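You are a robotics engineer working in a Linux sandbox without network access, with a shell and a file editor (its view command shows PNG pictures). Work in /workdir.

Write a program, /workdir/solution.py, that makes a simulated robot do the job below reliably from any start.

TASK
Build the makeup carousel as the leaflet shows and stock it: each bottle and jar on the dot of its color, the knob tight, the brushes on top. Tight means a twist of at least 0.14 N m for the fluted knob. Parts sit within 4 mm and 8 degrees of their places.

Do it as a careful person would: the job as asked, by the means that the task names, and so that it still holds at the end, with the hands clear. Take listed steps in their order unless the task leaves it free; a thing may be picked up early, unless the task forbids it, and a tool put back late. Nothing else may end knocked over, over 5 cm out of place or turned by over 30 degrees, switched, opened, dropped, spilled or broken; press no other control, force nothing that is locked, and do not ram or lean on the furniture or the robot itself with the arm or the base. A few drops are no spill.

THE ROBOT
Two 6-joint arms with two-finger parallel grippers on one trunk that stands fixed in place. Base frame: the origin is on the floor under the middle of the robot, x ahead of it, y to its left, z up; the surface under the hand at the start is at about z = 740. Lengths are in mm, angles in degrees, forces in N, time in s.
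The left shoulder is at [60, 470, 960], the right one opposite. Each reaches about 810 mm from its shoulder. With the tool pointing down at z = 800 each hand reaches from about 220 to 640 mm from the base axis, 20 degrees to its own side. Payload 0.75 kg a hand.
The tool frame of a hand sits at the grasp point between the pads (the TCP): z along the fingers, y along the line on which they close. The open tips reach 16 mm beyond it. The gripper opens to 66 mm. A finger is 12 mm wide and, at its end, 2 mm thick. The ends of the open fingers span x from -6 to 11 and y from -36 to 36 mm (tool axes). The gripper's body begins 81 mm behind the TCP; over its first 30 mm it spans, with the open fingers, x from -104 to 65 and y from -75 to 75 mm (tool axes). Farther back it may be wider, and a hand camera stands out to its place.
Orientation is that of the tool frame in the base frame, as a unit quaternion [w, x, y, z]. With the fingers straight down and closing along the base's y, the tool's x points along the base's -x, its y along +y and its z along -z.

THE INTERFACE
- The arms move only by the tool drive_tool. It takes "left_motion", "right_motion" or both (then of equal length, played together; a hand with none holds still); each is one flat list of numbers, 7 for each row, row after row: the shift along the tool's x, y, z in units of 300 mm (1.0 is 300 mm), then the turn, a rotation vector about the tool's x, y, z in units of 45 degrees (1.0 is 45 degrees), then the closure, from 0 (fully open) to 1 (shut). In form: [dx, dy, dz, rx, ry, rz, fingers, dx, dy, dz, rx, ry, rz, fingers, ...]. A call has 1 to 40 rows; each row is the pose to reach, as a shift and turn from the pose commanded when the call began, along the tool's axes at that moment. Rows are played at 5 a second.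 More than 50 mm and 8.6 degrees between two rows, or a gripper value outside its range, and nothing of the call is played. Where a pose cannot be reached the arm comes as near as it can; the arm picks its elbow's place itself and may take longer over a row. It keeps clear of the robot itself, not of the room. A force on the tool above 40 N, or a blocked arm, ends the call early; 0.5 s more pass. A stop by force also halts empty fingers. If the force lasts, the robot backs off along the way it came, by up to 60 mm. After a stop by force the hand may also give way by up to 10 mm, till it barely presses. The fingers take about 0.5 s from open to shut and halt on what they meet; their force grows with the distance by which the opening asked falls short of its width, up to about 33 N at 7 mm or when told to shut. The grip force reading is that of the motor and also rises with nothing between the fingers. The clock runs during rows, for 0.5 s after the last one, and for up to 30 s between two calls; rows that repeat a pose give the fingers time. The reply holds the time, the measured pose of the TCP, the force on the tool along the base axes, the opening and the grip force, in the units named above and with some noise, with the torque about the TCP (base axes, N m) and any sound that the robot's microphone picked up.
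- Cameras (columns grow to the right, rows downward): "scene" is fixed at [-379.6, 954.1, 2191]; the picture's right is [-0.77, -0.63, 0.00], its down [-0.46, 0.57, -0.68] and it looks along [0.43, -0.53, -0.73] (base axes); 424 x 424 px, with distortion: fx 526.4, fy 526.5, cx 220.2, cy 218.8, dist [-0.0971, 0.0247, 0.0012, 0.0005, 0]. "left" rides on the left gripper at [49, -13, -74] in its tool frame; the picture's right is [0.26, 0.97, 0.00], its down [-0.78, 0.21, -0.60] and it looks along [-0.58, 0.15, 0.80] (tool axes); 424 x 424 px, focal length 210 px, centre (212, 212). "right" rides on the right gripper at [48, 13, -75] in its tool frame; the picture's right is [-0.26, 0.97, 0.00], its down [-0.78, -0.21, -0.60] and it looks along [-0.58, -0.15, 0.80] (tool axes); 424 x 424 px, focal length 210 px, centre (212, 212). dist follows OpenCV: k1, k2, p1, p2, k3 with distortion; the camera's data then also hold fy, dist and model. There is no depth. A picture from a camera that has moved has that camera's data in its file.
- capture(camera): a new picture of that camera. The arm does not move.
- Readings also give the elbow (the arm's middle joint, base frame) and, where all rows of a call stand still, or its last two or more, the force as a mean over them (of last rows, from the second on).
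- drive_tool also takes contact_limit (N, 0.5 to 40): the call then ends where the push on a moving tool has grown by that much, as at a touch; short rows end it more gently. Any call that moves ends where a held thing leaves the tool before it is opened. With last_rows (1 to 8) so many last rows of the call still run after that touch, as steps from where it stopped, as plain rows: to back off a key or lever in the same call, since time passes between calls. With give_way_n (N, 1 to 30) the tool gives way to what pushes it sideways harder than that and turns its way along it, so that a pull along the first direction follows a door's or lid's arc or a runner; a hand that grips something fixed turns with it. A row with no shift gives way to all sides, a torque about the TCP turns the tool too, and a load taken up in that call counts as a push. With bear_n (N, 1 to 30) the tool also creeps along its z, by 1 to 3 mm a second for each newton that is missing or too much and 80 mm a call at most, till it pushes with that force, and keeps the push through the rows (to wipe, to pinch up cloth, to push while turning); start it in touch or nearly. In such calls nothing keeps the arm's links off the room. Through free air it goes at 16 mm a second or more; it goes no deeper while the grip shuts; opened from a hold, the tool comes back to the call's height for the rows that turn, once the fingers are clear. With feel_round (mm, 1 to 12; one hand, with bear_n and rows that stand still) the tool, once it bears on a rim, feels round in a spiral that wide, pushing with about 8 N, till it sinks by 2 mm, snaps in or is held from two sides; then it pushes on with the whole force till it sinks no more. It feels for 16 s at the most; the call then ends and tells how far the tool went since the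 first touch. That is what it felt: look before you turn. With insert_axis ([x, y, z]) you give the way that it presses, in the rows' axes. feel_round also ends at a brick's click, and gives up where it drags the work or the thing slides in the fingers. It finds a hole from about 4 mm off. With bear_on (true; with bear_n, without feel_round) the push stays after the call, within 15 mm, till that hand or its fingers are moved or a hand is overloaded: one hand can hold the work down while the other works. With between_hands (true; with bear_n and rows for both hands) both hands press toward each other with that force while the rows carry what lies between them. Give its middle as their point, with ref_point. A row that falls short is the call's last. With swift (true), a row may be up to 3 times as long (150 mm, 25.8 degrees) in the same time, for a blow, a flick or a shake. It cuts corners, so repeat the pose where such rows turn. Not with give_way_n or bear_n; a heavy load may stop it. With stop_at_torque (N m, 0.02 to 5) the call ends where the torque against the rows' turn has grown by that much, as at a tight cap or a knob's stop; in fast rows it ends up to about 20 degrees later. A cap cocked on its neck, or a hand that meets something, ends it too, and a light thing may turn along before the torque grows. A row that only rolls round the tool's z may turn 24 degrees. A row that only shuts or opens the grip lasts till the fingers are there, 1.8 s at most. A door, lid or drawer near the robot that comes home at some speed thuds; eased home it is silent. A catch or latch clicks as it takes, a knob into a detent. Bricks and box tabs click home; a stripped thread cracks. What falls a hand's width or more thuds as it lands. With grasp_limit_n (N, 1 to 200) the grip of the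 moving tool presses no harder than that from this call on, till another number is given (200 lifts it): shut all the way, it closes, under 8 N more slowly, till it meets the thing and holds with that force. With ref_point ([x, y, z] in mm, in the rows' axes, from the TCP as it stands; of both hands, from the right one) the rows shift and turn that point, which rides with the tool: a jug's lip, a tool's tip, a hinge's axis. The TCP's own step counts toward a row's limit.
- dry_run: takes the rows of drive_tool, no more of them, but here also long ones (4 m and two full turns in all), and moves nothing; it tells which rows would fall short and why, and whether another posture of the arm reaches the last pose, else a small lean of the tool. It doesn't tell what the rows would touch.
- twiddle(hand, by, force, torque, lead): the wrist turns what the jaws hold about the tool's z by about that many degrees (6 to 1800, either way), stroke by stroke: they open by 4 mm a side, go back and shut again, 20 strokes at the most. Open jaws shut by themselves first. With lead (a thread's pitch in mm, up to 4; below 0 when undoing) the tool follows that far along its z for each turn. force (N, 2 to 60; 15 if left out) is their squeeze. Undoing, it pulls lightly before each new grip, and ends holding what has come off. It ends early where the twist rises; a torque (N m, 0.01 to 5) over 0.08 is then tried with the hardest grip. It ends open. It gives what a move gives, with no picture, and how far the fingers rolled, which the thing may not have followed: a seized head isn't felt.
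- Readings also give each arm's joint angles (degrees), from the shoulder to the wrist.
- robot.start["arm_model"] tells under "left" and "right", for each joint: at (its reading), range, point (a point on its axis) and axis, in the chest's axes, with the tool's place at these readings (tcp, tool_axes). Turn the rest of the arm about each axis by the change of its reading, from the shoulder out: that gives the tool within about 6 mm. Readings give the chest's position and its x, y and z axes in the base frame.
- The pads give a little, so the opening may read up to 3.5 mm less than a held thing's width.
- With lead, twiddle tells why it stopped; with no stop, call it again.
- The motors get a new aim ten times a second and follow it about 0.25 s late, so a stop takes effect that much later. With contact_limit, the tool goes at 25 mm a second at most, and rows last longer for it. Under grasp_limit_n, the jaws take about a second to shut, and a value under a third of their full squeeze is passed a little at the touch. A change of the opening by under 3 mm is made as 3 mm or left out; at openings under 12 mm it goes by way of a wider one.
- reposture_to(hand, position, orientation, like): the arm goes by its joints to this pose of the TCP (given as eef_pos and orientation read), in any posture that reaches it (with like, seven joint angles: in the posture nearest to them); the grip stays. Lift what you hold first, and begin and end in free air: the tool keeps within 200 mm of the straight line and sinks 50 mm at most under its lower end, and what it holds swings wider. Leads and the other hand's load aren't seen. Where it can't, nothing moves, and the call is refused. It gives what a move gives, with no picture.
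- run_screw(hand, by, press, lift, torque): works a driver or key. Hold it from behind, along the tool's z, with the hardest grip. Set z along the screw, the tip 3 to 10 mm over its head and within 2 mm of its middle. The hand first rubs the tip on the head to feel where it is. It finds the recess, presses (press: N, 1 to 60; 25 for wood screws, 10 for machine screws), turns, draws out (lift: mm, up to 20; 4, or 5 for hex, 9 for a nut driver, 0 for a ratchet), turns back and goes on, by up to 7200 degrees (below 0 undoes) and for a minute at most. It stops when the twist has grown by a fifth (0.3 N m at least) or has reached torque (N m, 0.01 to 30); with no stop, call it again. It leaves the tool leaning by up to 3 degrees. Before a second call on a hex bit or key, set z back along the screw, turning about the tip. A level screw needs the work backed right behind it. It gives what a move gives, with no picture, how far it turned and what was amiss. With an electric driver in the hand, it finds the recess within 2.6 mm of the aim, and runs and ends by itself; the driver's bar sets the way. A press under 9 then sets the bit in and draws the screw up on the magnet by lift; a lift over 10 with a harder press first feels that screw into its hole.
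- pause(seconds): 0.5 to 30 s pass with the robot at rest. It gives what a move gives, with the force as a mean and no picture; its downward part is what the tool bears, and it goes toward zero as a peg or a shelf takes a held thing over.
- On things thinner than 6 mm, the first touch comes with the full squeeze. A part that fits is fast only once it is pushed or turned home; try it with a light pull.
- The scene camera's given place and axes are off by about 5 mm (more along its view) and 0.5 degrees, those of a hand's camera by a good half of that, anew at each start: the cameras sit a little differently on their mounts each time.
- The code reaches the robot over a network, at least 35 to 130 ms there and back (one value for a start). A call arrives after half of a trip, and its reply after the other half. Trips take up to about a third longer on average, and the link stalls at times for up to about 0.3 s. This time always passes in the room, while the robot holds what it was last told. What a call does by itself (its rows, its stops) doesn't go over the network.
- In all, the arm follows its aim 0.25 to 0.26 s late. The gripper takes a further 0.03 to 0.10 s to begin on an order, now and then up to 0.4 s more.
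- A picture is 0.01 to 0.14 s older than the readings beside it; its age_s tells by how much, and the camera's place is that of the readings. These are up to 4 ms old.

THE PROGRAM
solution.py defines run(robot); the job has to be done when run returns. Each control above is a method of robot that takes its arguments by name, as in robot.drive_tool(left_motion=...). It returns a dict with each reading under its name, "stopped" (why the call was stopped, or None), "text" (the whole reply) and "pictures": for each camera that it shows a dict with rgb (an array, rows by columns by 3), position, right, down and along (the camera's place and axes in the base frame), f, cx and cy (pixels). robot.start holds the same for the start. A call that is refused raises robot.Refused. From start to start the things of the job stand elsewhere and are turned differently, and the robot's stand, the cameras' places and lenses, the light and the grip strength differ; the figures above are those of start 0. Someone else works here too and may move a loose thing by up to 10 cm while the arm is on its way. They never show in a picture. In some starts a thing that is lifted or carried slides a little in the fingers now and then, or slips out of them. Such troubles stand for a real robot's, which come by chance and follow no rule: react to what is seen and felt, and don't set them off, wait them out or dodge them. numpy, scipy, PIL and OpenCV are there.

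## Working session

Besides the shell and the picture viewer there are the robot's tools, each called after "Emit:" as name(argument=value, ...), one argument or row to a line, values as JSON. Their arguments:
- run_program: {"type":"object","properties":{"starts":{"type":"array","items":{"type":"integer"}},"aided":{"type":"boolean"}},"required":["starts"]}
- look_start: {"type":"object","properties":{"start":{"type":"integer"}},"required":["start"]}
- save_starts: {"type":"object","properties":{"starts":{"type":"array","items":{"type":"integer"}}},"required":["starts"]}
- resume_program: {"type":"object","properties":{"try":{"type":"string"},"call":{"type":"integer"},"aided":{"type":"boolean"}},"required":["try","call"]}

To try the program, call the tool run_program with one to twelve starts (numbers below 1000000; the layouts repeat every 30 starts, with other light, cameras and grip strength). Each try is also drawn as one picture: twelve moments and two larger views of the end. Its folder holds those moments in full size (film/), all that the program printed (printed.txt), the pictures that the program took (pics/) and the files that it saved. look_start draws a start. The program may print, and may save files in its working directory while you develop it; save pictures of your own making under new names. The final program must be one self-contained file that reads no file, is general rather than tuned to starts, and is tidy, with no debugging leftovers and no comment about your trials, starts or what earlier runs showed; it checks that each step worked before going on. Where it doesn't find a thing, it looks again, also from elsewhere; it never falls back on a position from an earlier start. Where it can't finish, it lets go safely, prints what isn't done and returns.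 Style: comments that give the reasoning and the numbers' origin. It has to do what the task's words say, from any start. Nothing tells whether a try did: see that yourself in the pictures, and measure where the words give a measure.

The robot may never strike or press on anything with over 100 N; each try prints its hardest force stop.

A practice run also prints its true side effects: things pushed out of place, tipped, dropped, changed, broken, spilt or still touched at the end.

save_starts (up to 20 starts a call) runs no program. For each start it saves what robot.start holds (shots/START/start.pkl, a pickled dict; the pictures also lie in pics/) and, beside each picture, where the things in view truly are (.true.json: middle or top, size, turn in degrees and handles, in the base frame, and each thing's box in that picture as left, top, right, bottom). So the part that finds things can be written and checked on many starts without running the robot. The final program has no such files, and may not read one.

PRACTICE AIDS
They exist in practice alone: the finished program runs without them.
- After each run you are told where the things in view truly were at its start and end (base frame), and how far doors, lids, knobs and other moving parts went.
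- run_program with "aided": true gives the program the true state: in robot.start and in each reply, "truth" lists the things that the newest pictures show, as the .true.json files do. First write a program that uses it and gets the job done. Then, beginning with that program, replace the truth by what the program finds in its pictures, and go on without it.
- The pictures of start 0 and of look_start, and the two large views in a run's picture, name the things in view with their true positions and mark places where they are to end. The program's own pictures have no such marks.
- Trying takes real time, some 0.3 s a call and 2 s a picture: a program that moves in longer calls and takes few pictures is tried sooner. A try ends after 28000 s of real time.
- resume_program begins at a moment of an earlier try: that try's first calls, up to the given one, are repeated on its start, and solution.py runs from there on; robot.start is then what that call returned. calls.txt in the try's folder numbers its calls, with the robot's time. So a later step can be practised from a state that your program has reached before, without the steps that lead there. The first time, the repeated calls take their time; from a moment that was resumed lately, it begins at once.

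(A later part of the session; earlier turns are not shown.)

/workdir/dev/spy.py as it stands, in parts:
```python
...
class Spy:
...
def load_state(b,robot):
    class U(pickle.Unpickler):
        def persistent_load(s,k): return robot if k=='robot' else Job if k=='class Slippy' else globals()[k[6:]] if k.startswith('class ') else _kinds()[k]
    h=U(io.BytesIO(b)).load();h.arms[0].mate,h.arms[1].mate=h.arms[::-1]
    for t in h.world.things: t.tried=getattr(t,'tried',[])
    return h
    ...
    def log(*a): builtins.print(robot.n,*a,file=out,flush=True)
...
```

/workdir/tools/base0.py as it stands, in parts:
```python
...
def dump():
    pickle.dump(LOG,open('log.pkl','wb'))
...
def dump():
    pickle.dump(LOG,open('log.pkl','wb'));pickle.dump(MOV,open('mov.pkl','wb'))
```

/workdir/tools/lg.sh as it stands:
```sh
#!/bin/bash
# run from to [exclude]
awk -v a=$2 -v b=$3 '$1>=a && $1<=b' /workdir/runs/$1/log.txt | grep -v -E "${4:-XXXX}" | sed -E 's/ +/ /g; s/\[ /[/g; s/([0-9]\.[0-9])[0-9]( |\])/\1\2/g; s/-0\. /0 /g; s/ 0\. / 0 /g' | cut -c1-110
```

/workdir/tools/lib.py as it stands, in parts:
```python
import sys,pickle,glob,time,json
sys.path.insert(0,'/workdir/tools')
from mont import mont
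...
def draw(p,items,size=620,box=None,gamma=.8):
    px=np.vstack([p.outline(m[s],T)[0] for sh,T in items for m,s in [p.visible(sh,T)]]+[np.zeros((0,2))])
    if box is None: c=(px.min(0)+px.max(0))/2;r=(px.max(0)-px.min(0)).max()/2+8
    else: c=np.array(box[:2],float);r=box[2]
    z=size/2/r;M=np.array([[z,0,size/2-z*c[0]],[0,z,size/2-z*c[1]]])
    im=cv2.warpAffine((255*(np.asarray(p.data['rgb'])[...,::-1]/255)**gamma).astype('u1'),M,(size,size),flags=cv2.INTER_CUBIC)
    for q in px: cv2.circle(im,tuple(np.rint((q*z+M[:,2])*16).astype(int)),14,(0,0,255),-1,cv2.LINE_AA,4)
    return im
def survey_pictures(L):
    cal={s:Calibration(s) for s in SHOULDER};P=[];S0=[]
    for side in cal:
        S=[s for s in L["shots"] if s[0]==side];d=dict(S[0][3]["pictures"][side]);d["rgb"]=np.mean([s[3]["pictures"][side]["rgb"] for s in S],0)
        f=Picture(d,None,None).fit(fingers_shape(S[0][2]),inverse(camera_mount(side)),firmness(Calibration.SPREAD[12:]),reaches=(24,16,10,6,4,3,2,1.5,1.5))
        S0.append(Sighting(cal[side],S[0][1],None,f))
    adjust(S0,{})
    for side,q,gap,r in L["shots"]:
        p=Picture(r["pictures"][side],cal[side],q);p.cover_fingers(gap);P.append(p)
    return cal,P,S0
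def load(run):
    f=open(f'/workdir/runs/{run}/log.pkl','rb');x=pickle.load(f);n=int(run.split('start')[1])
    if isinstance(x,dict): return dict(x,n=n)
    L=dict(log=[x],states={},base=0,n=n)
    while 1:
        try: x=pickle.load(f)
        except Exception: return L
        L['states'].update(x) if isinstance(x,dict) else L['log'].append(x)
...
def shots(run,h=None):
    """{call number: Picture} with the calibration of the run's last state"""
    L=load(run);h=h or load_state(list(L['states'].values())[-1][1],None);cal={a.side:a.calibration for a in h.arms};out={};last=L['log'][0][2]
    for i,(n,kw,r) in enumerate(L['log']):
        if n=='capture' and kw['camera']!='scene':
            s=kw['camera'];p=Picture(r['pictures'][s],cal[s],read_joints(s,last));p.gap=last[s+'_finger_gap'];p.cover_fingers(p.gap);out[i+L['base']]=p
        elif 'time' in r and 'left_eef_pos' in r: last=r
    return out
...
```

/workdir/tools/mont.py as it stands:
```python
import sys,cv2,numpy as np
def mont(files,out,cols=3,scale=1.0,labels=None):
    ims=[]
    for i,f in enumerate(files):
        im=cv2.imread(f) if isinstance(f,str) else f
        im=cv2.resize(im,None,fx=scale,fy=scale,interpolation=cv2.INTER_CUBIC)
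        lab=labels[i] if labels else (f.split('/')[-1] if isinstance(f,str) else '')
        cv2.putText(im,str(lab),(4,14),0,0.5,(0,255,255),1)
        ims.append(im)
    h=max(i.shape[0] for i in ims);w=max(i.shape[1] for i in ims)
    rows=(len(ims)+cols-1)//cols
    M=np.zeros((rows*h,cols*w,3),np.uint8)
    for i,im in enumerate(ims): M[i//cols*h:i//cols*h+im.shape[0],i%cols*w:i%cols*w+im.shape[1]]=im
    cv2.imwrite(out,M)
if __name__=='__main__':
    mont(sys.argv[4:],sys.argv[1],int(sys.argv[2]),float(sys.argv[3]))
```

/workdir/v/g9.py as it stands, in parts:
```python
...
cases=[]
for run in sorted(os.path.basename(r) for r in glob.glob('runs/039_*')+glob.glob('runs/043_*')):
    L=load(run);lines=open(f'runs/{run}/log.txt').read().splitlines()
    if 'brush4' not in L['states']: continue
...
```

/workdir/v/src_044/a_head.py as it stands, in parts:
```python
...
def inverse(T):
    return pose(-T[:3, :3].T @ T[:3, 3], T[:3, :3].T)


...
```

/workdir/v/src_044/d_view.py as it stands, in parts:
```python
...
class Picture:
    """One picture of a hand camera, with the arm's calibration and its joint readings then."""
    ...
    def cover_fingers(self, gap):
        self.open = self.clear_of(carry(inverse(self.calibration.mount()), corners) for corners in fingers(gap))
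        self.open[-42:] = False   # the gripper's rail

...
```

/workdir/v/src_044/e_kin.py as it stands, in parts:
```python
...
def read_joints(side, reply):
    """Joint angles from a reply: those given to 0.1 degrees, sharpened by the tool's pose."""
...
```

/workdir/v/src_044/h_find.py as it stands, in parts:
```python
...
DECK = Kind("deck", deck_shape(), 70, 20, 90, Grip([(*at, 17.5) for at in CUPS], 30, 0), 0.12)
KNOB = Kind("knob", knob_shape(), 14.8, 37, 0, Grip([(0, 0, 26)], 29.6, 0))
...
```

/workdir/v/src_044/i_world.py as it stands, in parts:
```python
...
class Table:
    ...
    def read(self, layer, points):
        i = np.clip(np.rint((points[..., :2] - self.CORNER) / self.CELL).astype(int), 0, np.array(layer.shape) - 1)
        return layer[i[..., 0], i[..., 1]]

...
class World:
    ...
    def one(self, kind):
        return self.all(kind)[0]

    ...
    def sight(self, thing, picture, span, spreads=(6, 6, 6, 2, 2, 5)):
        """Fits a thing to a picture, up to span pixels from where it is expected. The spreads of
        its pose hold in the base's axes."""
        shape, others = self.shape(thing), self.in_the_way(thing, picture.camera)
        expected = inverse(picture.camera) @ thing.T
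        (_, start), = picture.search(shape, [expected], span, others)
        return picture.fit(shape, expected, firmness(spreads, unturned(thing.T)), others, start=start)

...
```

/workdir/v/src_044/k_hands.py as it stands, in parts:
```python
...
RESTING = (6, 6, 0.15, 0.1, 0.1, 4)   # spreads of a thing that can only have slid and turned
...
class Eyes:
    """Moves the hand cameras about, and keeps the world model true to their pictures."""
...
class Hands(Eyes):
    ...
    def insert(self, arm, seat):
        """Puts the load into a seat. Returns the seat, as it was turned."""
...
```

Emit:
run_program(
  starts=[110,111,112,113,114,115,116,117,118,119],
  aided=true,
)

```text
start 110: the program ran to its end; ended at 1684 s after 1045 calls; force stops 0; side effects: none; picture: runs/044_start110/film.png
truly, at the start (base frame, mm): carousel foot middle [499.0, 155.0, 766.0], turned -99.0 degrees; glide ring middle [308.0, 22.0, 746.0], turned 122.0 degrees; big turntable middle [512.0, 414.0, 759.0], turned -66.0 degrees; nail lacquer middle [471.0, -283.0, 777.0], turned 133.0 degrees; nail lacquer middle [417.0, -211.0, 777.0], turned -18.0 degrees; balm jar middle [657.0, 114.0, 760.0], turned 160.0 degrees; balm jar middle [338.0, -200.0, 760.0], turned 35.0 degrees; foundation bottle middle [317.0, -119.0, 781.0], turned 117.0 degrees; foundation bottle middle [403.0, -93.0, 781.0], turned -178.0 degrees; perfume bottle middle [379.0, -342.0, 779.0], turned 18.0 degrees; grooved column middle [323.0, 264.0, 801.0], turned -93.0 degrees; divider middle [565.0, -246.0, 794.0], turned 9.0 degrees; divider middle [570.0, -273.0, 794.0], turned -171.0 degrees; divider middle [574.0, -301.0, 794.0], turned 9.0 degrees; divider middle [579.0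, -329.0, 794.0], turned -171.0 degrees; top deck middle [532.0, -77.0, 750.0], turned -60.0 degrees
truly, at the end (base frame, mm): big turntable middle [334.0, -34.0, 785.0], turned -24.0 degrees; balm jar middle [415.0, -30.0, 791.0], turned 113.0 degrees; balm jar middle [397.0, 18.0, 791.0], turned 119.0 degrees; foundation bottle middle [330.0, 47.0, 812.0], turned 68.0 degrees; foundation bottle middle [283.0, 29.0, 812.0], turned -114.0 degrees; perfume bottle middle [262.0, -62.0, 810.0], turned -23.0 degrees; divider middle [359.0, 23.0, 821.0], turned 66.0 degrees; divider middle [277.0, -8.0, 821.0], turned 156.0 degrees; top deck middle [333.0, -34.0, 883.0], turned -26.0 degrees; kabuki brush middle [288.0, -49.0, 914.0], turned 151.0 degrees; kabuki brush middle [380.0, -18.0, 914.0], turned -7.0 degrees; kabuki brush middle [349.0, -79.0, 914.0], turned 28.0 degrees; kabuki brush middle [318.0, 13.0, 914.0], turned -28.0 degrees; fluted knob middle [333.0, -34.0, 897.0], turned 162.0 degrees
1045 The carousel is built and stocked.

start 111: the program ran to its end; ended at 1730 s after 1020 calls; force stops 0; side effects: none; picture: runs/044_start111/film.png
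truly, at the start (base frame, mm): carousel foot middle [543.0, 269.0, 766.0], turned 79.0 degrees; glide ring middle [356.0, 161.0, 746.0], turned 12.0 degrees; big turntable middle [511.0, 544.0, 759.0], turned 171.0 degrees; nail lacquer middle [392.0, -26.0, 777.0], turned 150.0 degrees; nail lacquer middle [340.0, -400.0, 777.0], turned -10.0 degrees; balm jar middle [548.0, 96.0, 760.0], turned -166.0 degrees; balm jar middle [313.0, -231.0, 760.0], turned -121.0 degrees; foundation bottle middle [381.0, -229.0, 781.0], turned 37.0 degrees; foundation bottle middle [433.0, -380.0, 781.0], turned -3.0 degrees; perfume bottle middle [378.0, -95.0, 779.0], turned -114.0 degrees; grooved column middle [310.0, 329.0, 801.0], turned -10.0 degrees; divider middle [545.0, -235.0, 794.0], turned 31.0 degrees; divider middle [559.0, -259.0, 794.0], turned -149.0 degrees; divider middle [574.0, -283.0, 794.0], turned 31.0 degrees; divider middle [588.0, -308.0, 794.0], turned -149.0 degrees; top deck middle [581.0, -48.0, 750.0], turned -143.0 degrees
truly, at the end (base frame, mm): big turntable middle [321.0, -22.0, 785.0], turned 158.0 degrees; nail lacquer middle [314.0, 59.0, 808.0], turned 128.0 degrees; nail lacquer middle [266.0, 39.0, 808.0], turned -55.0 degrees; balm jar middle [241.0, -29.0, 791.0], turned 124.0 degrees; balm jar middle [260.0, -75.0, 791.0], turned -93.0 degrees; foundation bottle middle [329.0, -102.0, 812.0], turned 158.0 degrees; perfume bottle middle [392.0, 11.0, 810.0], turned 159.0 degrees; divider middle [343.0, 35.0, 821.0], turned 69.0 degrees; divider middle [298.0, -78.0, 821.0], turned -111.0 degrees; divider middle [263.0, 2.0, 821.0], turned 159.0 degrees; top deck middle [321.0, -21.0, 883.0], turned 154.0 degrees; kabuki brush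 middle [366.0, -6.0, 914.0], turned -167.0 degrees; kabuki brush middle [276.0, -38.0, 914.0], turned 109.0 degrees; kabuki brush middle [305.0, 25.0, 914.0], turned 25.0 degrees; kabuki brush middle [338.0, -68.0, 914.0], turned 20.0 degrees; fluted knob middle [321.0, -22.0, 897.0], turned -5.0 degrees
1020 The carousel is built and stocked.

start 112: the program ran to its end; ended at 1742 s after 1021 calls; force stops 0; side effects: none; picture: runs/044_start112/film.png
truly, at the start (base frame, mm): carousel foot middle [532.0, 119.0, 766.0], turned 31.0 degrees; glide ring middle [324.0, -86.0, 746.0], turned 32.0 degrees; big turntable middle [509.0, 449.0, 759.0], turned 6.0 degrees; nail lacquer middle [560.0, -59.0, 777.0], turned -51.0 degrees; nail lacquer middle [436.0, -73.0, 777.0], turned -97.0 degrees; balm jar middle [383.0, 106.0, 760.0], turned -140.0 degrees; balm jar middle [314.0, -367.0, 760.0], turned -2.0 degrees; foundation bottle middle [492.0, -122.0, 781.0], turned -57.0 degrees; foundation bottle middle [329.0, -210.0, 781.0], turned -87.0 degrees; perfume bottle middle [454.0, -318.0, 779.0], turned -91.0 degrees; grooved column middle [336.0, 189.0, 801.0], turned -72.0 degrees; divider middle [558.0, -281.0, 794.0], turned 19.0 degrees; divider middle [568.0, -308.0, 794.0], turned -161.0 degrees; divider middle [577.0, -334.0, 794.0], turned 19.0 degrees; divider middle [586.0, -361.0, 794.0], turned -161.0 degrees; top deck middle [679.0, -107.0, 750.0], turned 179.0 degrees
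truly, at the end (base frame, mm): big turntable middle [362.0, -11.0, 785.0], turned -108.0 degrees; nail lacquer middle [282.0, -25.0, 808.0], turned -124.0 degrees; nail lacquer middle [306.0, -70.0, 808.0], turned 173.0 degrees; balm jar middle [375.0, -91.0, 791.0], turned 125.0 degrees; foundation bottle middle [442.0, 2.0, 812.0], turned -107.0 degrees; foundation bottle middle [418.0, 47.0, 812.0], turned -108.0 degrees; perfume bottle middle [325.0, 57.0, 810.0], turned -107.0 degrees; grooved column middle [362.0, -11.0, 832.0], turned -106.0 degrees; divider middle [380.0, 46.0, 821.0], turned 72.0 degrees; divider middle [344.0, -70.0, 821.0], turned -108.0 degrees; divider middle [421.0, -30.0, 821.0], turned -18.0 degrees; divider middle [305.0, 6.0, 821.0], turned 162.0 degrees; top deck middle [362.0, -12.0, 883.0], turned -104.0 degrees; kabuki brush middle [404.0, 14.0, 914.0], turned -12.0 degrees; kabuki brush middle [321.0, -37.0, 914.0], turned 80.0 degrees; kabuki brush middle [388.0, -53.0, 914.0], turned 66.0 degrees
74 Try 1 with the teal jar: the teal jar is not where it was.
1021 The carousel is built and stocked.

start 113: the program ran to its end; ended at 1764 s after 1020 calls; force stops 0; side effects: none; picture: runs/044_start113/film.png
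truly, at the start (base frame, mm): carousel foot middle [522.0, 45.0, 766.0], turned 86.0 degrees; glide ring middle [282.0, -47.0, 746.0], turned -81.0 degrees; big turntable middle [444.0, 355.0, 759.0], turned -81.0 degrees; nail lacquer middle [427.0, -121.0, 777.0], turned -118.0 degrees; nail lacquer middle [370.0, -352.0, 777.0], turned -43.0 degrees; balm jar middle [391.0, -477.0, 760.0], turned 120.0 degrees; balm jar middle [331.0, -255.0, 760.0], turned -47.0 degrees; foundation bottle middle [238.0, -256.0, 781.0], turned -24.0 degrees; foundation bottle middle [285.0, 19.0, 781.0], turned 156.0 degrees; perfume bottle middle [448.0, -377.0, 779.0], turned -143.0 degrees; grooved column middle [257.0, 96.0, 801.0], turned -101.0 degrees; divider middle [582.0, -315.0, 794.0], turned -15.0 degrees; divider middle [574.0, -342.0, 794.0], turned 165.0 degrees; divider middle [567.0, -369.0, 794.0], turned -15.0 degrees; divider middle [560.0, -396.0, 794.0], turned 165.0 degrees; top deck middle [543.0, -176.0, 750.0], turned -92.0 degrees
truly, at the end (base frame, mm): big turntable middle [339.0, -42.0, 785.0], turned 154.0 degrees; nail lacquer middle [337.0, 39.0, 808.0], turned -165.0 degrees; nail lacquer middle [290.0, 23.0, 808.0], turned -117.0 degrees; balm jar middle [258.0, -43.0, 791.0], turned 178.0 degrees; balm jar middle [275.0, -91.0, 791.0], turned -70.0 degrees; foundation bottle middle [341.0, -123.0, 812.0], turned 66.0 degrees; foundation bottle middle [389.0, -107.0, 812.0], turned 156.0 degrees; divider middle [366.0, 15.0, 821.0], turned 65.0 degrees; divider middle [284.0, -15.0, 821.0], turned 155.0 degrees; divider middle [313.0, -97.0, 821.0], turned -115.0 degrees; top deck middle [339.0, -42.0, 883.0], turned -25.0 degrees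; kabuki brush middle [293.0, -58.0, 914.0], turned -128.0 degrees; kabuki brush middle [355.0, -88.0, 914.0], turned -174.0 degrees; kabuki brush middle [385.0, -26.0, 914.0], turned 38.0 degrees; kabuki brush middle [322.0, 4.0, 914.0], turned 34.0 degrees; fluted knob middle [339.0, -42.0, 897.0], turned 103.0 degrees
190 Try 1 with the glide ring: the glide ring slipped out of the fingers.
247 Try 1 with the turntable: the turntable slipped out of the fingers.
1020 The carousel is built and stocked.

start 114: the program ran to its end; ended at 1644 s after 988 calls; force stops 0; side effects: none; picture: runs/044_start114/film.png
truly, at the start (base frame, mm): carousel foot middle [396.0, 90.0, 766.0], turned -90.0 degrees; glide ring middle [256.0, -39.0, 746.0], turned -106.0 degrees; big turntable middle [422.0, 337.0, 759.0], turned 104.0 degrees; nail lacquer middle [277.0, -268.0, 777.0], turned 43.0 degrees; nail lacquer middle [570.0, -351.0, 777.0], turned 75.0 degrees; balm jar middle [251.0, 70.0, 760.0], turned 26.0 degrees; balm jar middle [253.0, -168.0, 760.0], turned 5.0 degrees; foundation bottle middle [279.0, -378.0, 781.0], turned 162.0 degrees; foundation bottle middle [507.0, 42.0, 781.0], turned 159.0 degrees; perfume bottle middle [223.0, -395.0, 779.0], turned 104.0 degrees; grooved column middle [236.0, 230.0, 801.0], turned -110.0 degrees; divider middle [437.0, -256.0, 794.0], turned 1.0 degrees; divider middle [438.0, -284.0, 794.0], turned -179.0 degrees; divider middle [439.0, -312.0, 794.0], turned 1.0 degrees; divider middle [439.0, -340.0, 794.0], turned -179.0 degrees; top deck middle [441.0, -135.0, 750.0], turned -75.0 degrees
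truly, at the end (base frame, mm): big turntable middle [376.0, -38.0, 785.0], turned 158.0 degrees; nail lacquer middle [369.0, 43.0, 808.0], turned -27.0 degrees; nail lacquer middle [323.0, 23.0, 808.0], turned 114.0 degrees; balm jar middle [295.0, -45.0, 791.0], turned 44.0 degrees; balm jar middle [316.0, -91.0, 791.0], turned -87.0 degrees; foundation bottle middle [384.0, -118.0, 812.0], turned -112.0 degrees; foundation bottle middle [430.0, -99.0, 812.0], turned 159.0 degrees; grooved column middle [376.0, -38.0, 832.0], turned -23.0 degrees; divider middle [399.0, 18.0, 821.0], turned 69.0 degrees; divider middle [353.0, -95.0, 821.0], turned -112.0 degrees; divider middle [320.0, -15.0, 821.0], turned 158.0 degrees; top deck middle [376.0, -38.0, 883.0], turned -24.0 degrees; kabuki brush middle [358.0, 9.0, 914.0], turned 10.0 degrees; kabuki brush middle [394.0, -84.0, 914.0], turned 12.0 degrees; kabuki brush middle [422.0, -19.0, 914.0], turned -148.0 degrees; kabuki brush middle [331.0, -55.0, 914.0], turned 11.0 degrees
591 Try 1 with the deck: the deck is not where it was.
988 The carousel is built and stocked.

start 115: the program ran to its end; ended at 1800 s after 1074 calls; force stops 0; side effects: none; picture: runs/044_start115/film.png
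truly, at the start (base frame, mm): carousel foot middle [450.0, 112.0, 766.0], turned -99.0 degrees; glide ring middle [267.0, 64.0, 746.0], turned 59.0 degrees; big turntable middle [404.0, 418.0, 759.0], turned 9.0 degrees; nail lacquer middle [389.0, -158.0, 777.0], turned -52.0 degrees; nail lacquer middle [396.0, -77.0, 777.0], turned -125.0 degrees; balm jar middle [439.0, -413.0, 760.0], turned -60.0 degrees; balm jar middle [422.0, -216.0, 760.0], turned -85.0 degrees; foundation bottle middle [225.0, -78.0, 781.0], turned 158.0 degrees; foundation bottle middle [311.0, -121.0, 781.0], turned -47.0 degrees; perfume bottle middle [290.0, -386.0, 779.0], turned -122.0 degrees; grooved column middle [286.0, 166.0, 801.0], turned 61.0 degrees; divider middle [568.0, -310.0, 794.0], turned -23.0 degrees; divider middle [557.0, -336.0, 794.0], turned 157.0 degrees; divider middle [546.0, -362.0, 794.0], turned -23.0 degrees; divider middle [536.0, -388.0, 794.0], turned 157.0 degrees; top deck middle [566.0, -82.0, 750.0], turned -79.0 degrees
truly, at the end (base frame, mm): big turntable middle [343.0, -27.0, 785.0], turned -112.0 degrees; nail lacquer middle [262.0, -34.0, 808.0], turned -147.0 degrees; nail lacquer middle [282.0, -81.0, 808.0], turned 153.0 degrees; balm jar middle [350.0, -108.0, 791.0], turned -81.0 degrees; foundation bottle middle [405.0, 26.0, 812.0], turned -112.0 degrees; perfume bottle middle [312.0, 43.0, 810.0], turned 68.0 degrees; grooved column middle [343.0, -27.0, 832.0], turned 156.0 degrees; divider middle [366.0, 29.0, 821.0], turned 68.0 degrees; divider middle [286.0, -4.0, 821.0], turned 159.0 degrees; divider middle [320.0, -84.0, 821.0], turned -112.0 degrees; top deck middle [343.0, -27.0, 883.0], turned -117.0 degrees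; kabuki brush middle [329.0, 19.0, 914.0], turned 96.0 degrees; kabuki brush middle [297.0, -42.0, 914.0], turned -42.0 degrees; kabuki brush middle [358.0, -73.0, 914.0], turned -6.0 degrees; kabuki brush middle [390.0, -13.0, 914.0], turned -9.0 degrees; fluted knob middle [343.0, -27.0, 897.0], turned -109.0 degrees
172 Try 1 with the glide ring: the foot is not where it was.
1074 The carousel is built and stocked.

start 116: the program ran to its end; ended at 1782 s after 991 calls; force stops 0; side effects: none; picture: runs/044_start116/film.png
truly, at the start (base frame, mm): carousel foot middle [508.0, 69.0, 766.0], turned 167.0 degrees; glide ring middle [334.0, -43.0, 746.0], turned -91.0 degrees; big turntable middle [493.0, 329.0, 759.0], turned -85.0 degrees; nail lacquer middle [336.0, 45.0, 777.0], turned 35.0 degrees; nail lacquer middle [431.0, -425.0, 777.0], turned 93.0 degrees; balm jar middle [646.0, -16.0, 760.0], turned -109.0 degrees; balm jar middle [329.0, -361.0, 760.0], turned 74.0 degrees; foundation bottle middle [442.0, -201.0, 781.0], turned -56.0 degrees; foundation bottle middle [406.0, -263.0, 781.0], turned -41.0 degrees; perfume bottle middle [410.0, -89.0, 779.0], turned -35.0 degrees; grooved column middle [293.0, 209.0, 801.0], turned 166.0 degrees; divider middle [566.0, -294.0, 794.0], turned 6.0 degrees; divider middle [569.0, -322.0, 794.0], turned -174.0 degrees; divider middle [571.0, -350.0, 794.0], turned 6.0 degrees; divider middle [574.0, -377.0, 794.0], turned -174.0 degrees; top deck middle [582.0, -141.0, 750.0], turned -88.0 degrees
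truly, at the end (base frame, mm): big turntable middle [328.0, -54.0, 785.0], turned -23.0 degrees; nail lacquer middle [334.0, -135.0, 808.0], turned 129.0 degrees; balm jar middle [409.0, -49.0, 791.0], turned -35.0 degrees; balm jar middle [390.0, -1.0, 791.0], turned 7.0 degrees; foundation bottle middle [323.0, 27.0, 812.0], turned -112.0 degrees; foundation bottle middle [275.0, 7.0, 812.0], turned 68.0 degrees; perfume bottle middle [256.0, -85.0, 810.0], turned 159.0 degrees; divider middle [352.0, 2.0, 821.0], turned 68.0 degrees; divider middle [272.0, -30.0, 821.0], turned 157.0 degrees; divider middle [304.0, -110.0, 821.0], turned -113.0 degrees; top deck middle [328.0, -54.0, 883.0], turned -118.0 degrees; kabuki brush middle [343.0, -101.0, 914.0], turned 45.0 degrees; kabuki brush middle [313.0, -7.0, 914.0], turned -81.0 degrees; kabuki brush middle [375.0, -40.0, 914.0], turned 136.0 degrees; kabuki brush middle [282.0, -68.0, 914.0], turned 67.0 degrees; fluted knob middle [328.0, -54.0, 897.0], turned -144.0 degrees
991 The carousel is built and stocked.

start 117: the program ran to its end; ended at 1795 s after 1062 calls; force stops 0; side effects: none; picture: runs/044_start117/film.png
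truly, at the start (base frame, mm): carousel foot middle [501.0, 115.0, 766.0], turned -176.0 degrees; glide ring middle [296.0, -70.0, 746.0], turned -72.0 degrees; big turntable middle [457.0, 419.0, 759.0], turned 69.0 degrees; nail lacquer middle [243.0, -187.0, 777.0], turned -167.0 degrees; nail lacquer middle [493.0, -444.0, 777.0], turned 109.0 degrees; balm jar middle [391.0, -18.0, 760.0], turned -68.0 degrees; balm jar middle [297.0, -367.0, 760.0], turned -67.0 degrees; foundation bottle middle [416.0, -324.0, 781.0], turned 152.0 degrees; foundation bottle middle [383.0, -156.0, 781.0], turned 57.0 degrees; perfume bottle middle [343.0, 66.0, 779.0], turned 13.0 degrees; grooved column middle [243.0, 230.0, 801.0], turned -76.0 degrees; divider middle [565.0, -261.0, 794.0], turned -15.0 degrees; divider middle [557.0, -288.0, 794.0], turned 165.0 degrees; divider middle [550.0, -315.0, 794.0], turned -15.0 degrees; divider middle [543.0, -342.0, 794.0], turned 165.0 degrees; top deck middle [585.0, -90.0, 750.0], turned 106.0 degrees
truly, at the end (base frame, mm): big turntable middle [321.0, -12.0, 785.0], turned -34.0 degrees; nail lacquer middle [311.0, -92.0, 808.0], turned 144.0 degrees; nail lacquer middle [361.0, -82.0, 808.0], turned 88.0 degrees; balm jar middle [402.0, -21.0, 791.0], turned -70.0 degrees; foundation bottle middle [331.0, 68.0, 812.0], turned -123.0 degrees; foundation bottle middle [281.0, 59.0, 812.0], turned 56.0 degrees; perfume bottle middle [245.0, -28.0, 810.0], turned 146.0 degrees; divider middle [354.0, 38.0, 821.0], turned 57.0 degrees; divider middle [287.0, -62.0, 821.0], turned -123.0 degrees; divider middle [270.0, 22.0, 821.0], turned 147.0 degrees; divider middle [372.0, -46.0, 821.0], turned -33.0 degrees;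 top deck middle [321.0, -12.0, 883.0], turned 52.0 degrees; kabuki brush middle [327.0, -60.0, 914.0], turned -96.0 degrees; kabuki brush middle [273.0, -18.0, 914.0], turned -46.0 degrees; kabuki brush middle [315.0, 37.0, 914.0], turned -83.0 degrees; kabuki brush middle [370.0, -5.0, 914.0], turned -10.0 degrees
1062 The carousel is built and stocked.

start 118: the program ran to its end; ended at 1736 s after 1023 calls; force stops 0; side effects: none; picture: runs/044_start118/film.png
truly, at the start (base frame, mm): carousel foot middle [527.0, 46.0, 766.0], turned -93.0 degrees; glide ring middle [341.0, 24.0, 746.0], turned -70.0 degrees; big turntable middle [513.0, 398.0, 759.0], turned -33.0 degrees; nail lacquer middle [299.0, -474.0, 777.0], turned 58.0 degrees; nail lacquer middle [419.0, -138.0, 777.0], turned -141.0 degrees; balm jar middle [313.0, -84.0, 760.0], turned -69.0 degrees; balm jar middle [522.0, -494.0, 760.0], turned -174.0 degrees; foundation bottle middle [511.0, -163.0, 781.0], turned 4.0 degrees; foundation bottle middle [406.0, -72.0, 781.0], turned -125.0 degrees; perfume bottle middle [308.0, -331.0, 779.0], turned 135.0 degrees; grooved column middle [310.0, 207.0, 801.0], turned 115.0 degrees; divider middle [543.0, -322.0, 794.0], turned 4.0 degrees; divider middle [545.0, -350.0, 794.0], turned -176.0 degrees; divider middle [546.0, -378.0, 794.0], turned 4.0 degrees; divider middle [548.0, -406.0, 794.0], turned -176.0 degrees; top deck middle [680.0, -145.0, 750.0], turned 122.0 degrees
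truly, at the end (base frame, mm): big turntable middle [341.0, -36.0, 785.0], turned -111.0 degrees; nail lacquer middle [261.0, -44.0, 808.0], turned -6.0 degrees; nail lacquer middle [282.0, -91.0, 808.0], turned 128.0 degrees; balm jar middle [350.0, -117.0, 791.0], turned 89.0 degrees; foundation bottle middle [422.0, -28.0, 812.0], turned 69.0 degrees; foundation bottle middle [401.0, 19.0, 812.0], turned 159.0 degrees; perfume bottle middle [309.0, 35.0, 810.0], turned 70.0 degrees; divider middle [319.0, -93.0, 821.0], turned -111.0 degrees; divider middle [363.0, 21.0, 821.0], turned 70.0 degrees; divider middle [284.0, -14.0, 821.0], turned 160.0 degrees; top deck middle [341.0, -36.0, 883.0], turned -113.0 degrees; kabuki brush middle [386.0, -18.0, 914.0], turned -43.0 degrees; kabuki brush middle [296.0, -54.0, 914.0], turned 178.0 degrees; kabuki brush middle [359.0, -81.0, 914.0], turned 79.0 degrees; kabuki brush middle [323.0, 10.0, 914.0], turned -170.0 degrees; fluted knob middle [341.0, -36.0, 897.0], turned 56.0 degrees
73 Try 1 with the teal jar: the teal jar is not where it was.
1023 The carousel is built and stocked.

start 119: the program ran to its end; ended at 1676 s after 963 calls; force stops 0; side effects: none; picture: runs/044_start119/film.png
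truly, at the start (base frame, mm): carousel foot middle [446.0, -60.0, 766.0], turned -90.0 degrees; glide ring middle [275.0, -149.0, 746.0], turned -99.0 degrees; big turntable middle [466.0, 354.0, 759.0], turned 161.0 degrees; nail lacquer middle [408.0, 59.0, 777.0], turned 172.0 degrees; nail lacquer middle [325.0, -293.0, 777.0], turned -127.0 degrees; balm jar middle [601.0, -49.0, 760.0], turned -44.0 degrees; balm jar middle [393.0, -572.0, 760.0], turned -15.0 degrees; foundation bottle middle [457.0, -534.0, 781.0], turned 163.0 degrees; foundation bottle middle [353.0, -188.0, 781.0], turned -61.0 degrees; perfume bottle middle [386.0, -483.0, 779.0], turned -89.0 degrees; grooved column middle [323.0, 36.0, 801.0], turned -106.0 degrees; divider middle [602.0, -380.0, 794.0], turned 0.0 degrees; divider middle [603.0, -408.0, 794.0], turned -180.0 degrees; divider middle [603.0, -436.0, 794.0], turned 0.0 degrees; divider middle [603.0, -464.0, 794.0], turned -180.0 degrees; top deck middle [488.0, -238.0, 750.0], turned -88.0 degrees
truly, at the end (base frame, mm): big turntable middle [344.0, -32.0, 785.0], turned -113.0 degrees; nail lacquer middle [263.0, -38.0, 808.0], turned 129.0 degrees; nail lacquer middle [283.0, -85.0, 808.0], turned -26.0 degrees; balm jar middle [350.0, -112.0, 791.0], turned -103.0 degrees; balm jar middle [396.0, -93.0, 791.0], turned 112.0 degrees; foundation bottle middle [425.0, -25.0, 812.0], turned 158.0 degrees; perfume bottle middle [312.0, 39.0, 810.0], turned -112.0 degrees; grooved column middle [344.0, -32.0, 832.0], turned 156.0 degrees; divider middle [368.0, 25.0, 821.0], turned 68.0 degrees; divider middle [288.0, -9.0, 821.0], turned 158.0 degrees; divider middle [401.0, -56.0, 821.0], turned -22.0 degrees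; divider middle [320.0, -89.0, 821.0], turned -112.0 degrees; top deck middle [344.0, -32.0, 883.0], turned -25.0 degrees; kabuki brush middle [389.0, -15.0, 914.0], turned -136.0 degrees; kabuki brush middle [298.0, -48.0, 914.0], turned -162.0 degrees; kabuki brush middle [327.0, 15.0, 914.0], turned -165.0 degrees
249 Try 1 with the purple lacquer: the purple lacquer slipped out of the fingers.
963 The carousel is built and stocked.
```

```bash
cd /workdir; tools/lg.sh 044_start115 150 200 | head -24; echo; tools/lg.sh 044_start114 585 612 | head -12; echo; tools/lg.sh 043_start103 422 450 | head -12; for r in runs/04[34]_*; do echo -n "$r: "; grep " order " $r/log.txt | awk '{printf "%s ",$3}'; grep -E " (twist|friction) " $r/log.txt | tail -4 | awk '{printf "%s ",$NF}'; grep -E "^[0-9]+ knob " $r/log.txt | tail -1; done
```

```text
152 spot foot [-0.0 -0.2 -0.4 0 ] 0.9 0.72
152 MARK foot1 334 37 249
152 plan glide ring right 1.7 10
158 spot foot [-0.4 0.6 0.1 0.0] 0.9 0.94
160 spot glide ring [-0.3 1.2 0.0 0 ] 0.9 0.77
162 spot glide ring [0.8 0.5 0.1 -0.0] 0.6 0.76
169 grip 53.2 [-4.6 1. -1.7 0.9 -1.2 0.3]
172 held right [-0.3 0.0 0.3 0.0 1.9 0.0] 0.5 0.67
172 slid? [-3.3 0.2 5.2 0.3 0.0 -0.2 ] 0.9 0.68
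172 spot foot [0.2 -0.3 0.1 0 ] 0.4 0.38
172 SAY Try 1 with the glide ring: the foot is not where it was.
173 MARK trouble1 365 41 249
178 held right [0.2 -0.0 0.0 -0.1 -0.2 0.2] 0.9 0.67
180 lowered -2 [-2.2 -3.1 0.2 -0.3 0.6 -0.0] [-11.4, 1.3, 5.9]
187 spot glide ring [0.6 -0.3 0 0.0] 0.8 0.78
187 plan glide ring right 1.4 0
190 spot foot [0.2 0.1 0.1 0 ] 0.9 0.94
194 spot glide ring [-0.1 0.2 0.0 0 ] 0.9 0.74
196 spot glide ring [0.2 1.0 0.0 0.0] 0.7 0.73
199 grip 53.4 [0.5 -0.5 0.1 0.2 -0.0 -0.0]

585 spot turntable [-0.2 -0.1 0.0 -0.0] 0.8 0.25
585 after [0.5 0.3 0.0 -0.0 -0.2 1.2] 0.9 0.24
585 MARK divider4 1252 74 249
585 plan deck right 0.0 0
591 spot deck [-0.1 -0.3 0.2 0.1] 0.5 0.6
591 SAY Try 1 with the deck: the deck is not where it was.
592 MARK trouble1 1266 77 249
594 spot deck [0.5 0.3 0.2 0.0] 0.8 0.82
594 plan deck right 0.0 0
597 spot deck [-0.7 -0.4 0.2 -0.1] 0.6 0.6
599 spot deck [-0.3 -0.8 0.3 0.6] 0.6 0.42
607 grip 30.7 [-0.4 -0.9 0.9 0.0 -0.0 -0.2]

422 held left [-0.0 0.0 0.0 0.1 -0.1 -0.0] 0.8 0.51
422 rocked [-0.5 0.0 0.3 0.0 -0.0 0.1] 0.7 0.17
422 lie [-0.8 -0.2 -0.0 -0.0 0.1 0.0] 0.1 [-2.3, 4.1, 0.1]
425 spot turntable [-0.7 -0.1 0.1 0.2] 0.7 0.12
425 after [-0.0 0.1 -0.1 0.0 0.5 0.8] 0.8 0.57
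425 MARK brown foundation1 739 59 248
425 plan column left 0.5 20
429 spot column [-4.2 -3.3 -0.0 2.0] 0.5 0.35
429 SAY Try 1 with the column: the column is not where it was.
430 MARK trouble1 744 59 248
433 spot column [-0.5 0.3 0.0 1.4] 0.5 0.43
436 spot column [-1.2 -0.5 0.0 9.2] 0.7 0.43
runs/043_start100: 1.37 1.09 0.95 0.1 0.15 0.2 0.21 891 knob -0.4 0.94 0.6
runs/043_start101: 1.33 1.05 1.17 0.06 0.18 0.2 0.24 909 knob -0.4 0.96 0.2
runs/043_start102: 1.29 1.08 1.11 0.02 0.14 0.21 0.24 834 knob -0.6 0.94 0.3
runs/043_start103: 1.32 1.02 1.19 0.09 0.18 0.23 0.23 896 knob -0.8 0.93 0.6
runs/043_start104: 1.36 1.05 0.93 0.04 0.19 0.24 0.29 1050 knob -0.7 0.94 0.4
runs/043_start105: 1.38 1.08 0.77 0.14 0.17 0.24 0.28 937 knob -0.4 0.9 0.7
runs/043_start106: 1.28 1.09 1.09 0.16 0.19 0.29 0.28 942 knob -0.4 0.95 0.4
runs/043_start107: 1.34 1.02 1.0 0.17 0.18 0.21 0.29 840 knob -0.9 0.91 0.5
runs/043_start108: 1.34 1.03 0.95 0.14 0.19 0.22 0.23 795 knob -0.5 0.95 0.6
runs/043_start109: 1.29 1.1 1.06 0.13 0.18 0.22 0.24 857 knob -0.7 0.97 0.3
runs/044_start110: 1.38 1.11 0.9 0.03 0.05 0.21 0.25 923 knob -0.7 0.95 0.4
runs/044_start111: 1.27 1.07 1.36 0.14 0.16 0.24 0.24 879 knob -0.4 0.96 0.4
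runs/044_start112: 1.36 1.03 0.95 0.03 0.12 0.21 0.25 885 knob -0.9 0.92 0.3
runs/044_start113: 1.33 1.04 1.05 0.19 0.17 0.27 0.29 897 knob -0.9 0.97 0.5
runs/044_start114: 1.3 1.09 1.19 0.13 0.18 0.25 0.29 844 knob -1.0 0.95 0.6
runs/044_start115: 1.34 1.06 0.97 -0.01 0.14 0.21 0.23 939 knob -0.7 0.88 0.9
runs/044_start116: 1.37 1.08 0.88 0.04 0.17 0.22 0.26 866 knob -0.3 0.93 0.2
runs/044_start117: 1.39 1.08 0.84 0.13 0.18 0.24 0.23 925 knob -0.7 0.96 0.6
runs/044_start118: 1.37 1.06 0.98 0.18 0.2 0.24 0.32 895 knob -0.3 0.97 0.2
runs/044_start119: 1.37 1.04 0.98 0.19 0.2 0.23 0.29 826 knob -0.8 0.98 0.5
```

```bash
cd /workdir; cat > v/g12.py <<'E'
import sys;sys.path.insert(0,'/workdir/tools')
from lib import *
import os,re
Eyes.log=lambda s,*a:None
cases=[]
for run in sorted(os.path.basename(r) for r in glob.glob('runs/039_*')+glob.glob('runs/04[34]_*')):
    L=load(run);lines=open(f'runs/{run}/log.txt').read().splitlines()
    def pic(c,cal):
        s=L['log'][c][1]['camera'];last=[r for _,_,r in L['log'][:c] if 'left_eef_pos' in r][-1]
        p=Picture(L['log'][c][2]['pictures'][s],cal[s],read_joints(s,last));p.cover_fingers(last[s+'_finger_gap']);return p
    n,b=L['states']['divider4'];h=load_state(b,None);cal={a.side:a.calibration for a in h.arms};d=h.world.one(DECK)
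    for l in [l for l in lines if ' spot deck' in l and int(l.split()[0])>n][:2]:
        p=pic(int(l.split()[0]),cal)
        f=h.world.sight(d,p,8,RESTING)
        if abs(float(l.split()[-2])-f.match)<.12 and f.match>.4: cases.append(('table',p.data,p.open,f.T,d.T,[],float(l.split()[-2]),run))
    if 'tight1' in L['states']:
        n0,b=L['states']['knob1'];h=load_state(b,None);d=h.world.one(DECK);p=pic(n0,cal);f=h.world.sight(d,p,4,RESTING)
        cases.append(('top',p.data,p.open,f.T,d.T,[inverse(p.camera)@h.world.one(KNOB).T],f.match,run))
    del L
pickle.dump(cases,open('v/decks.pkl','wb'));print(collections.Counter(c[0] for c in cases))
ims=[]
for kind,n in (('table',6),('top',3)):
  for c in sorted((c for c in cases if c[0]==kind),key=lambda c:c[6])[:n]:
    p=Picture(c[1],None,None);p.open=c[2];im=draw(p,[(DECK.shape,c[3])],510);cv2.putText(im,'%s %.2f'%(c[7],c[6]),(5,20),0,.6,(255,0,0),2);ims.append(im)
cv2.imwrite('v/a.png',np.vstack([np.hstack(ims[i:i+3]) for i in (0,3,6)]))
E
python3 v/g12.py
```

```text
Counter({'table': 58, 'top': 29})
```

View /workdir/v/a.png

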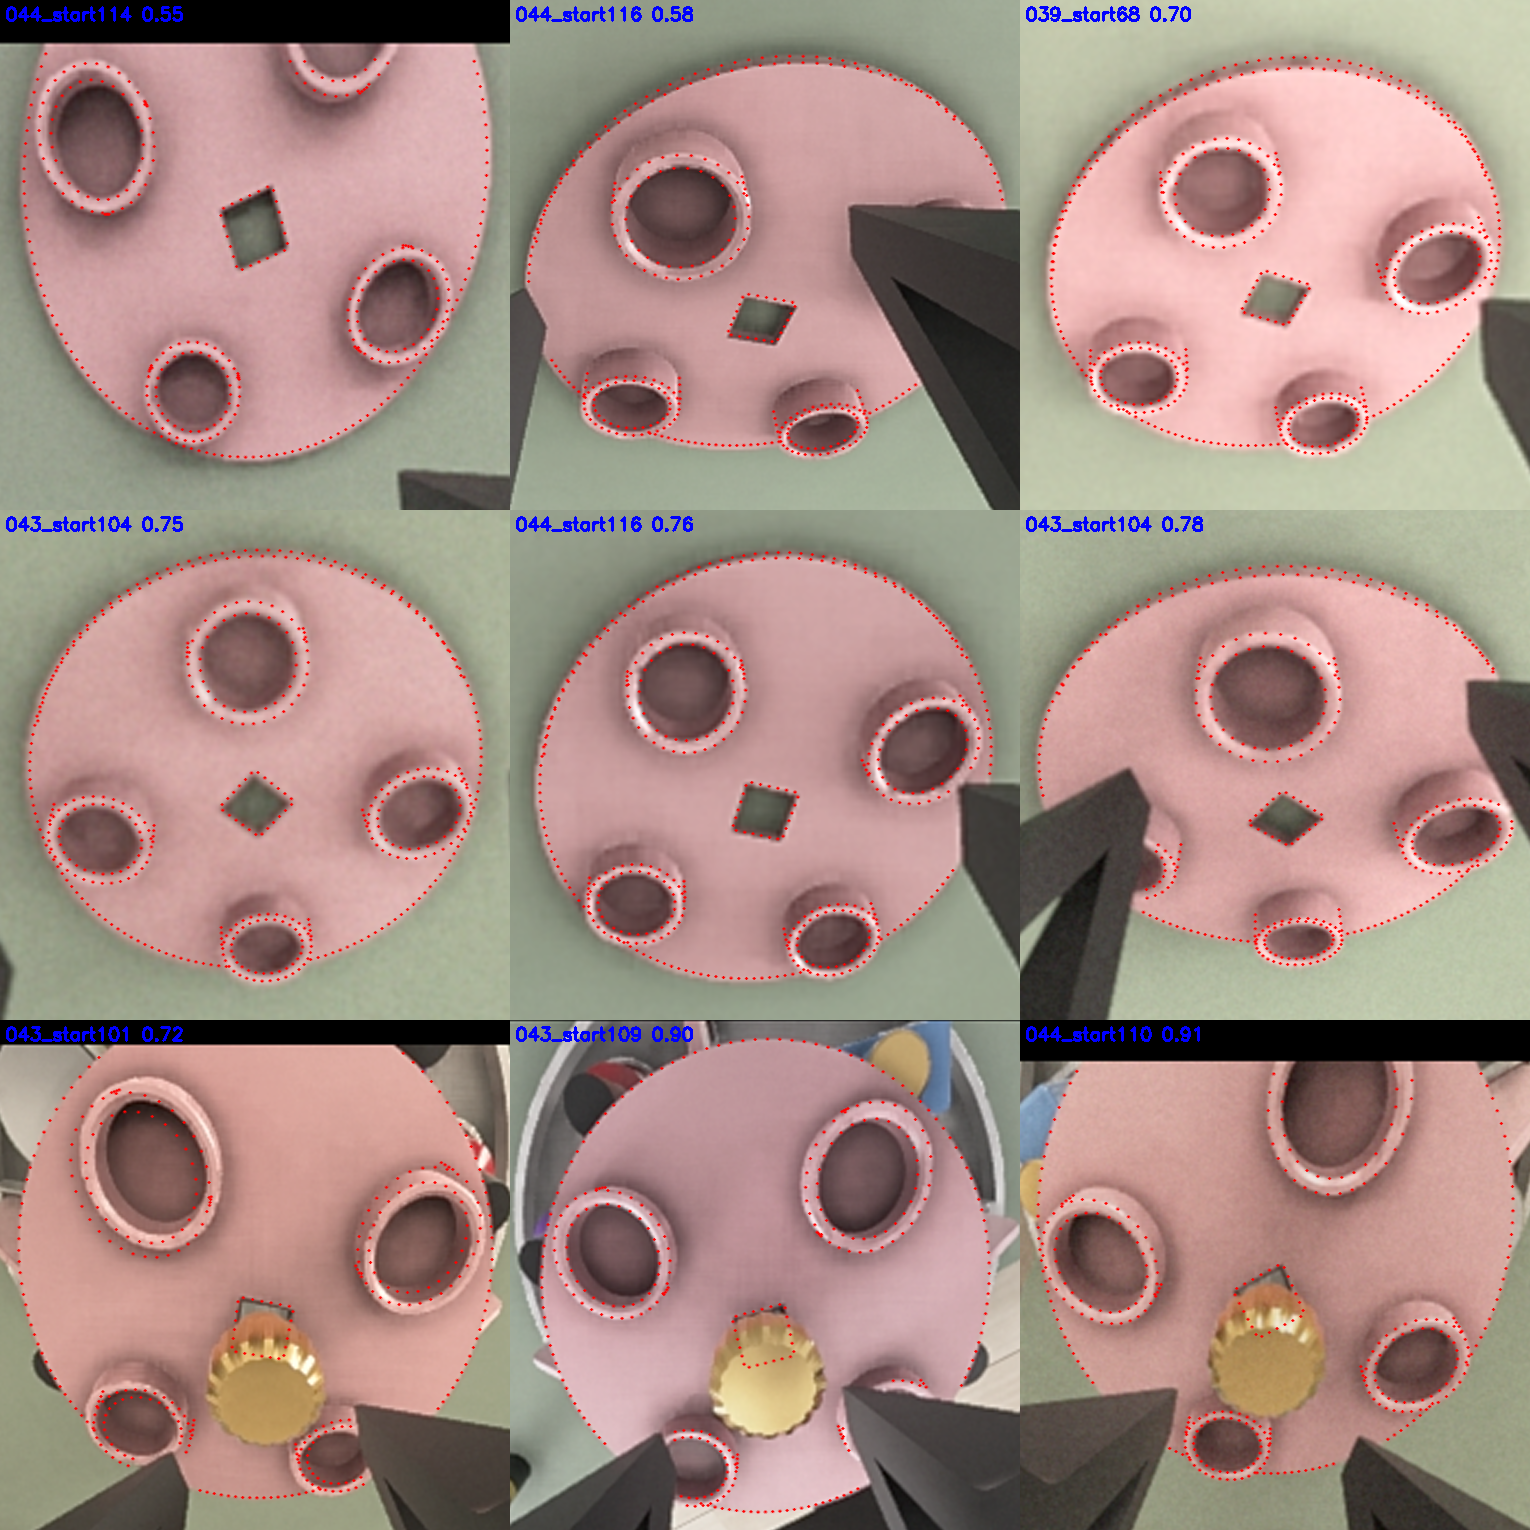

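```bash
cd /workdir && ls && ls src tools && wc -l src/*.py && diff -r src v/src_044 && echo same && cat tools/build.py
```

```text
dev
pics
runs
shots
solution.py
src
start0
tools
v
src:
a_head.py
b_shape.py
c_parts.py
d_view.py
e_kin.py
f_cal.py
g_arm.py
h_find.py
i_world.py
j_plan.py
k_hands.py
l_job.py

tools:
ba.py
base0.py
bench.py
build.py
c1.py
c2.py
c3.py
c4.py
c5.py
c6.py
c7.py
c8.py
cal16left.pkl
cal_008_start16.pkl
cal_008_start18.pkl
cut.py
dry.py
ed.py
jumps.py
lg.sh
lib.py
lie.py
m_cal.py
m_cp.py
m_err.py
m_err2.py
m_parts.py
m_parts2.py
m_tt.py
maps.py
margins.py
mont.py
opt.py
p.py
rec.py
rs.py
shapefit.py
stats.py
t1.py
t10.py
t11.py
t12.py
t13.py
t14.py
t2.py
t3.py
t4.py
t5.py
t6.py
t7.py
t8.py
t9.py
tt.pkl
   117 src/a_head.py
   160 src/b_shape.py
   199 src/c_parts.py
   219 src/d_view.py
    87 src/e_kin.py
    87 src/f_cal.py
   192 src/g_arm.py
   214 src/h_find.py
   287 src/i_world.py
   328 src/j_plan.py
   411 src/k_hands.py
   344 src/l_job.py
  2645 total
same
import sys,glob,re
src=''.join(open(f).read() for f in sorted(glob.glob('/workdir/src/*.py')))
if len(sys.argv)==1:
    src=re.sub(r'(?m)^ *self\.(log|mark|seen)\(.*\)\n','',src)
for f in sys.argv[1:]: src+='\n\n'+open('/workdir/dev/spy.py').read()+'\n\n'+open(f'/workdir/dev/{f}.py').read()
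open('/workdir/solution.py','w').write(src);compile(src,'solution.py','exec');print(len(src.splitlines()),'lines')
```

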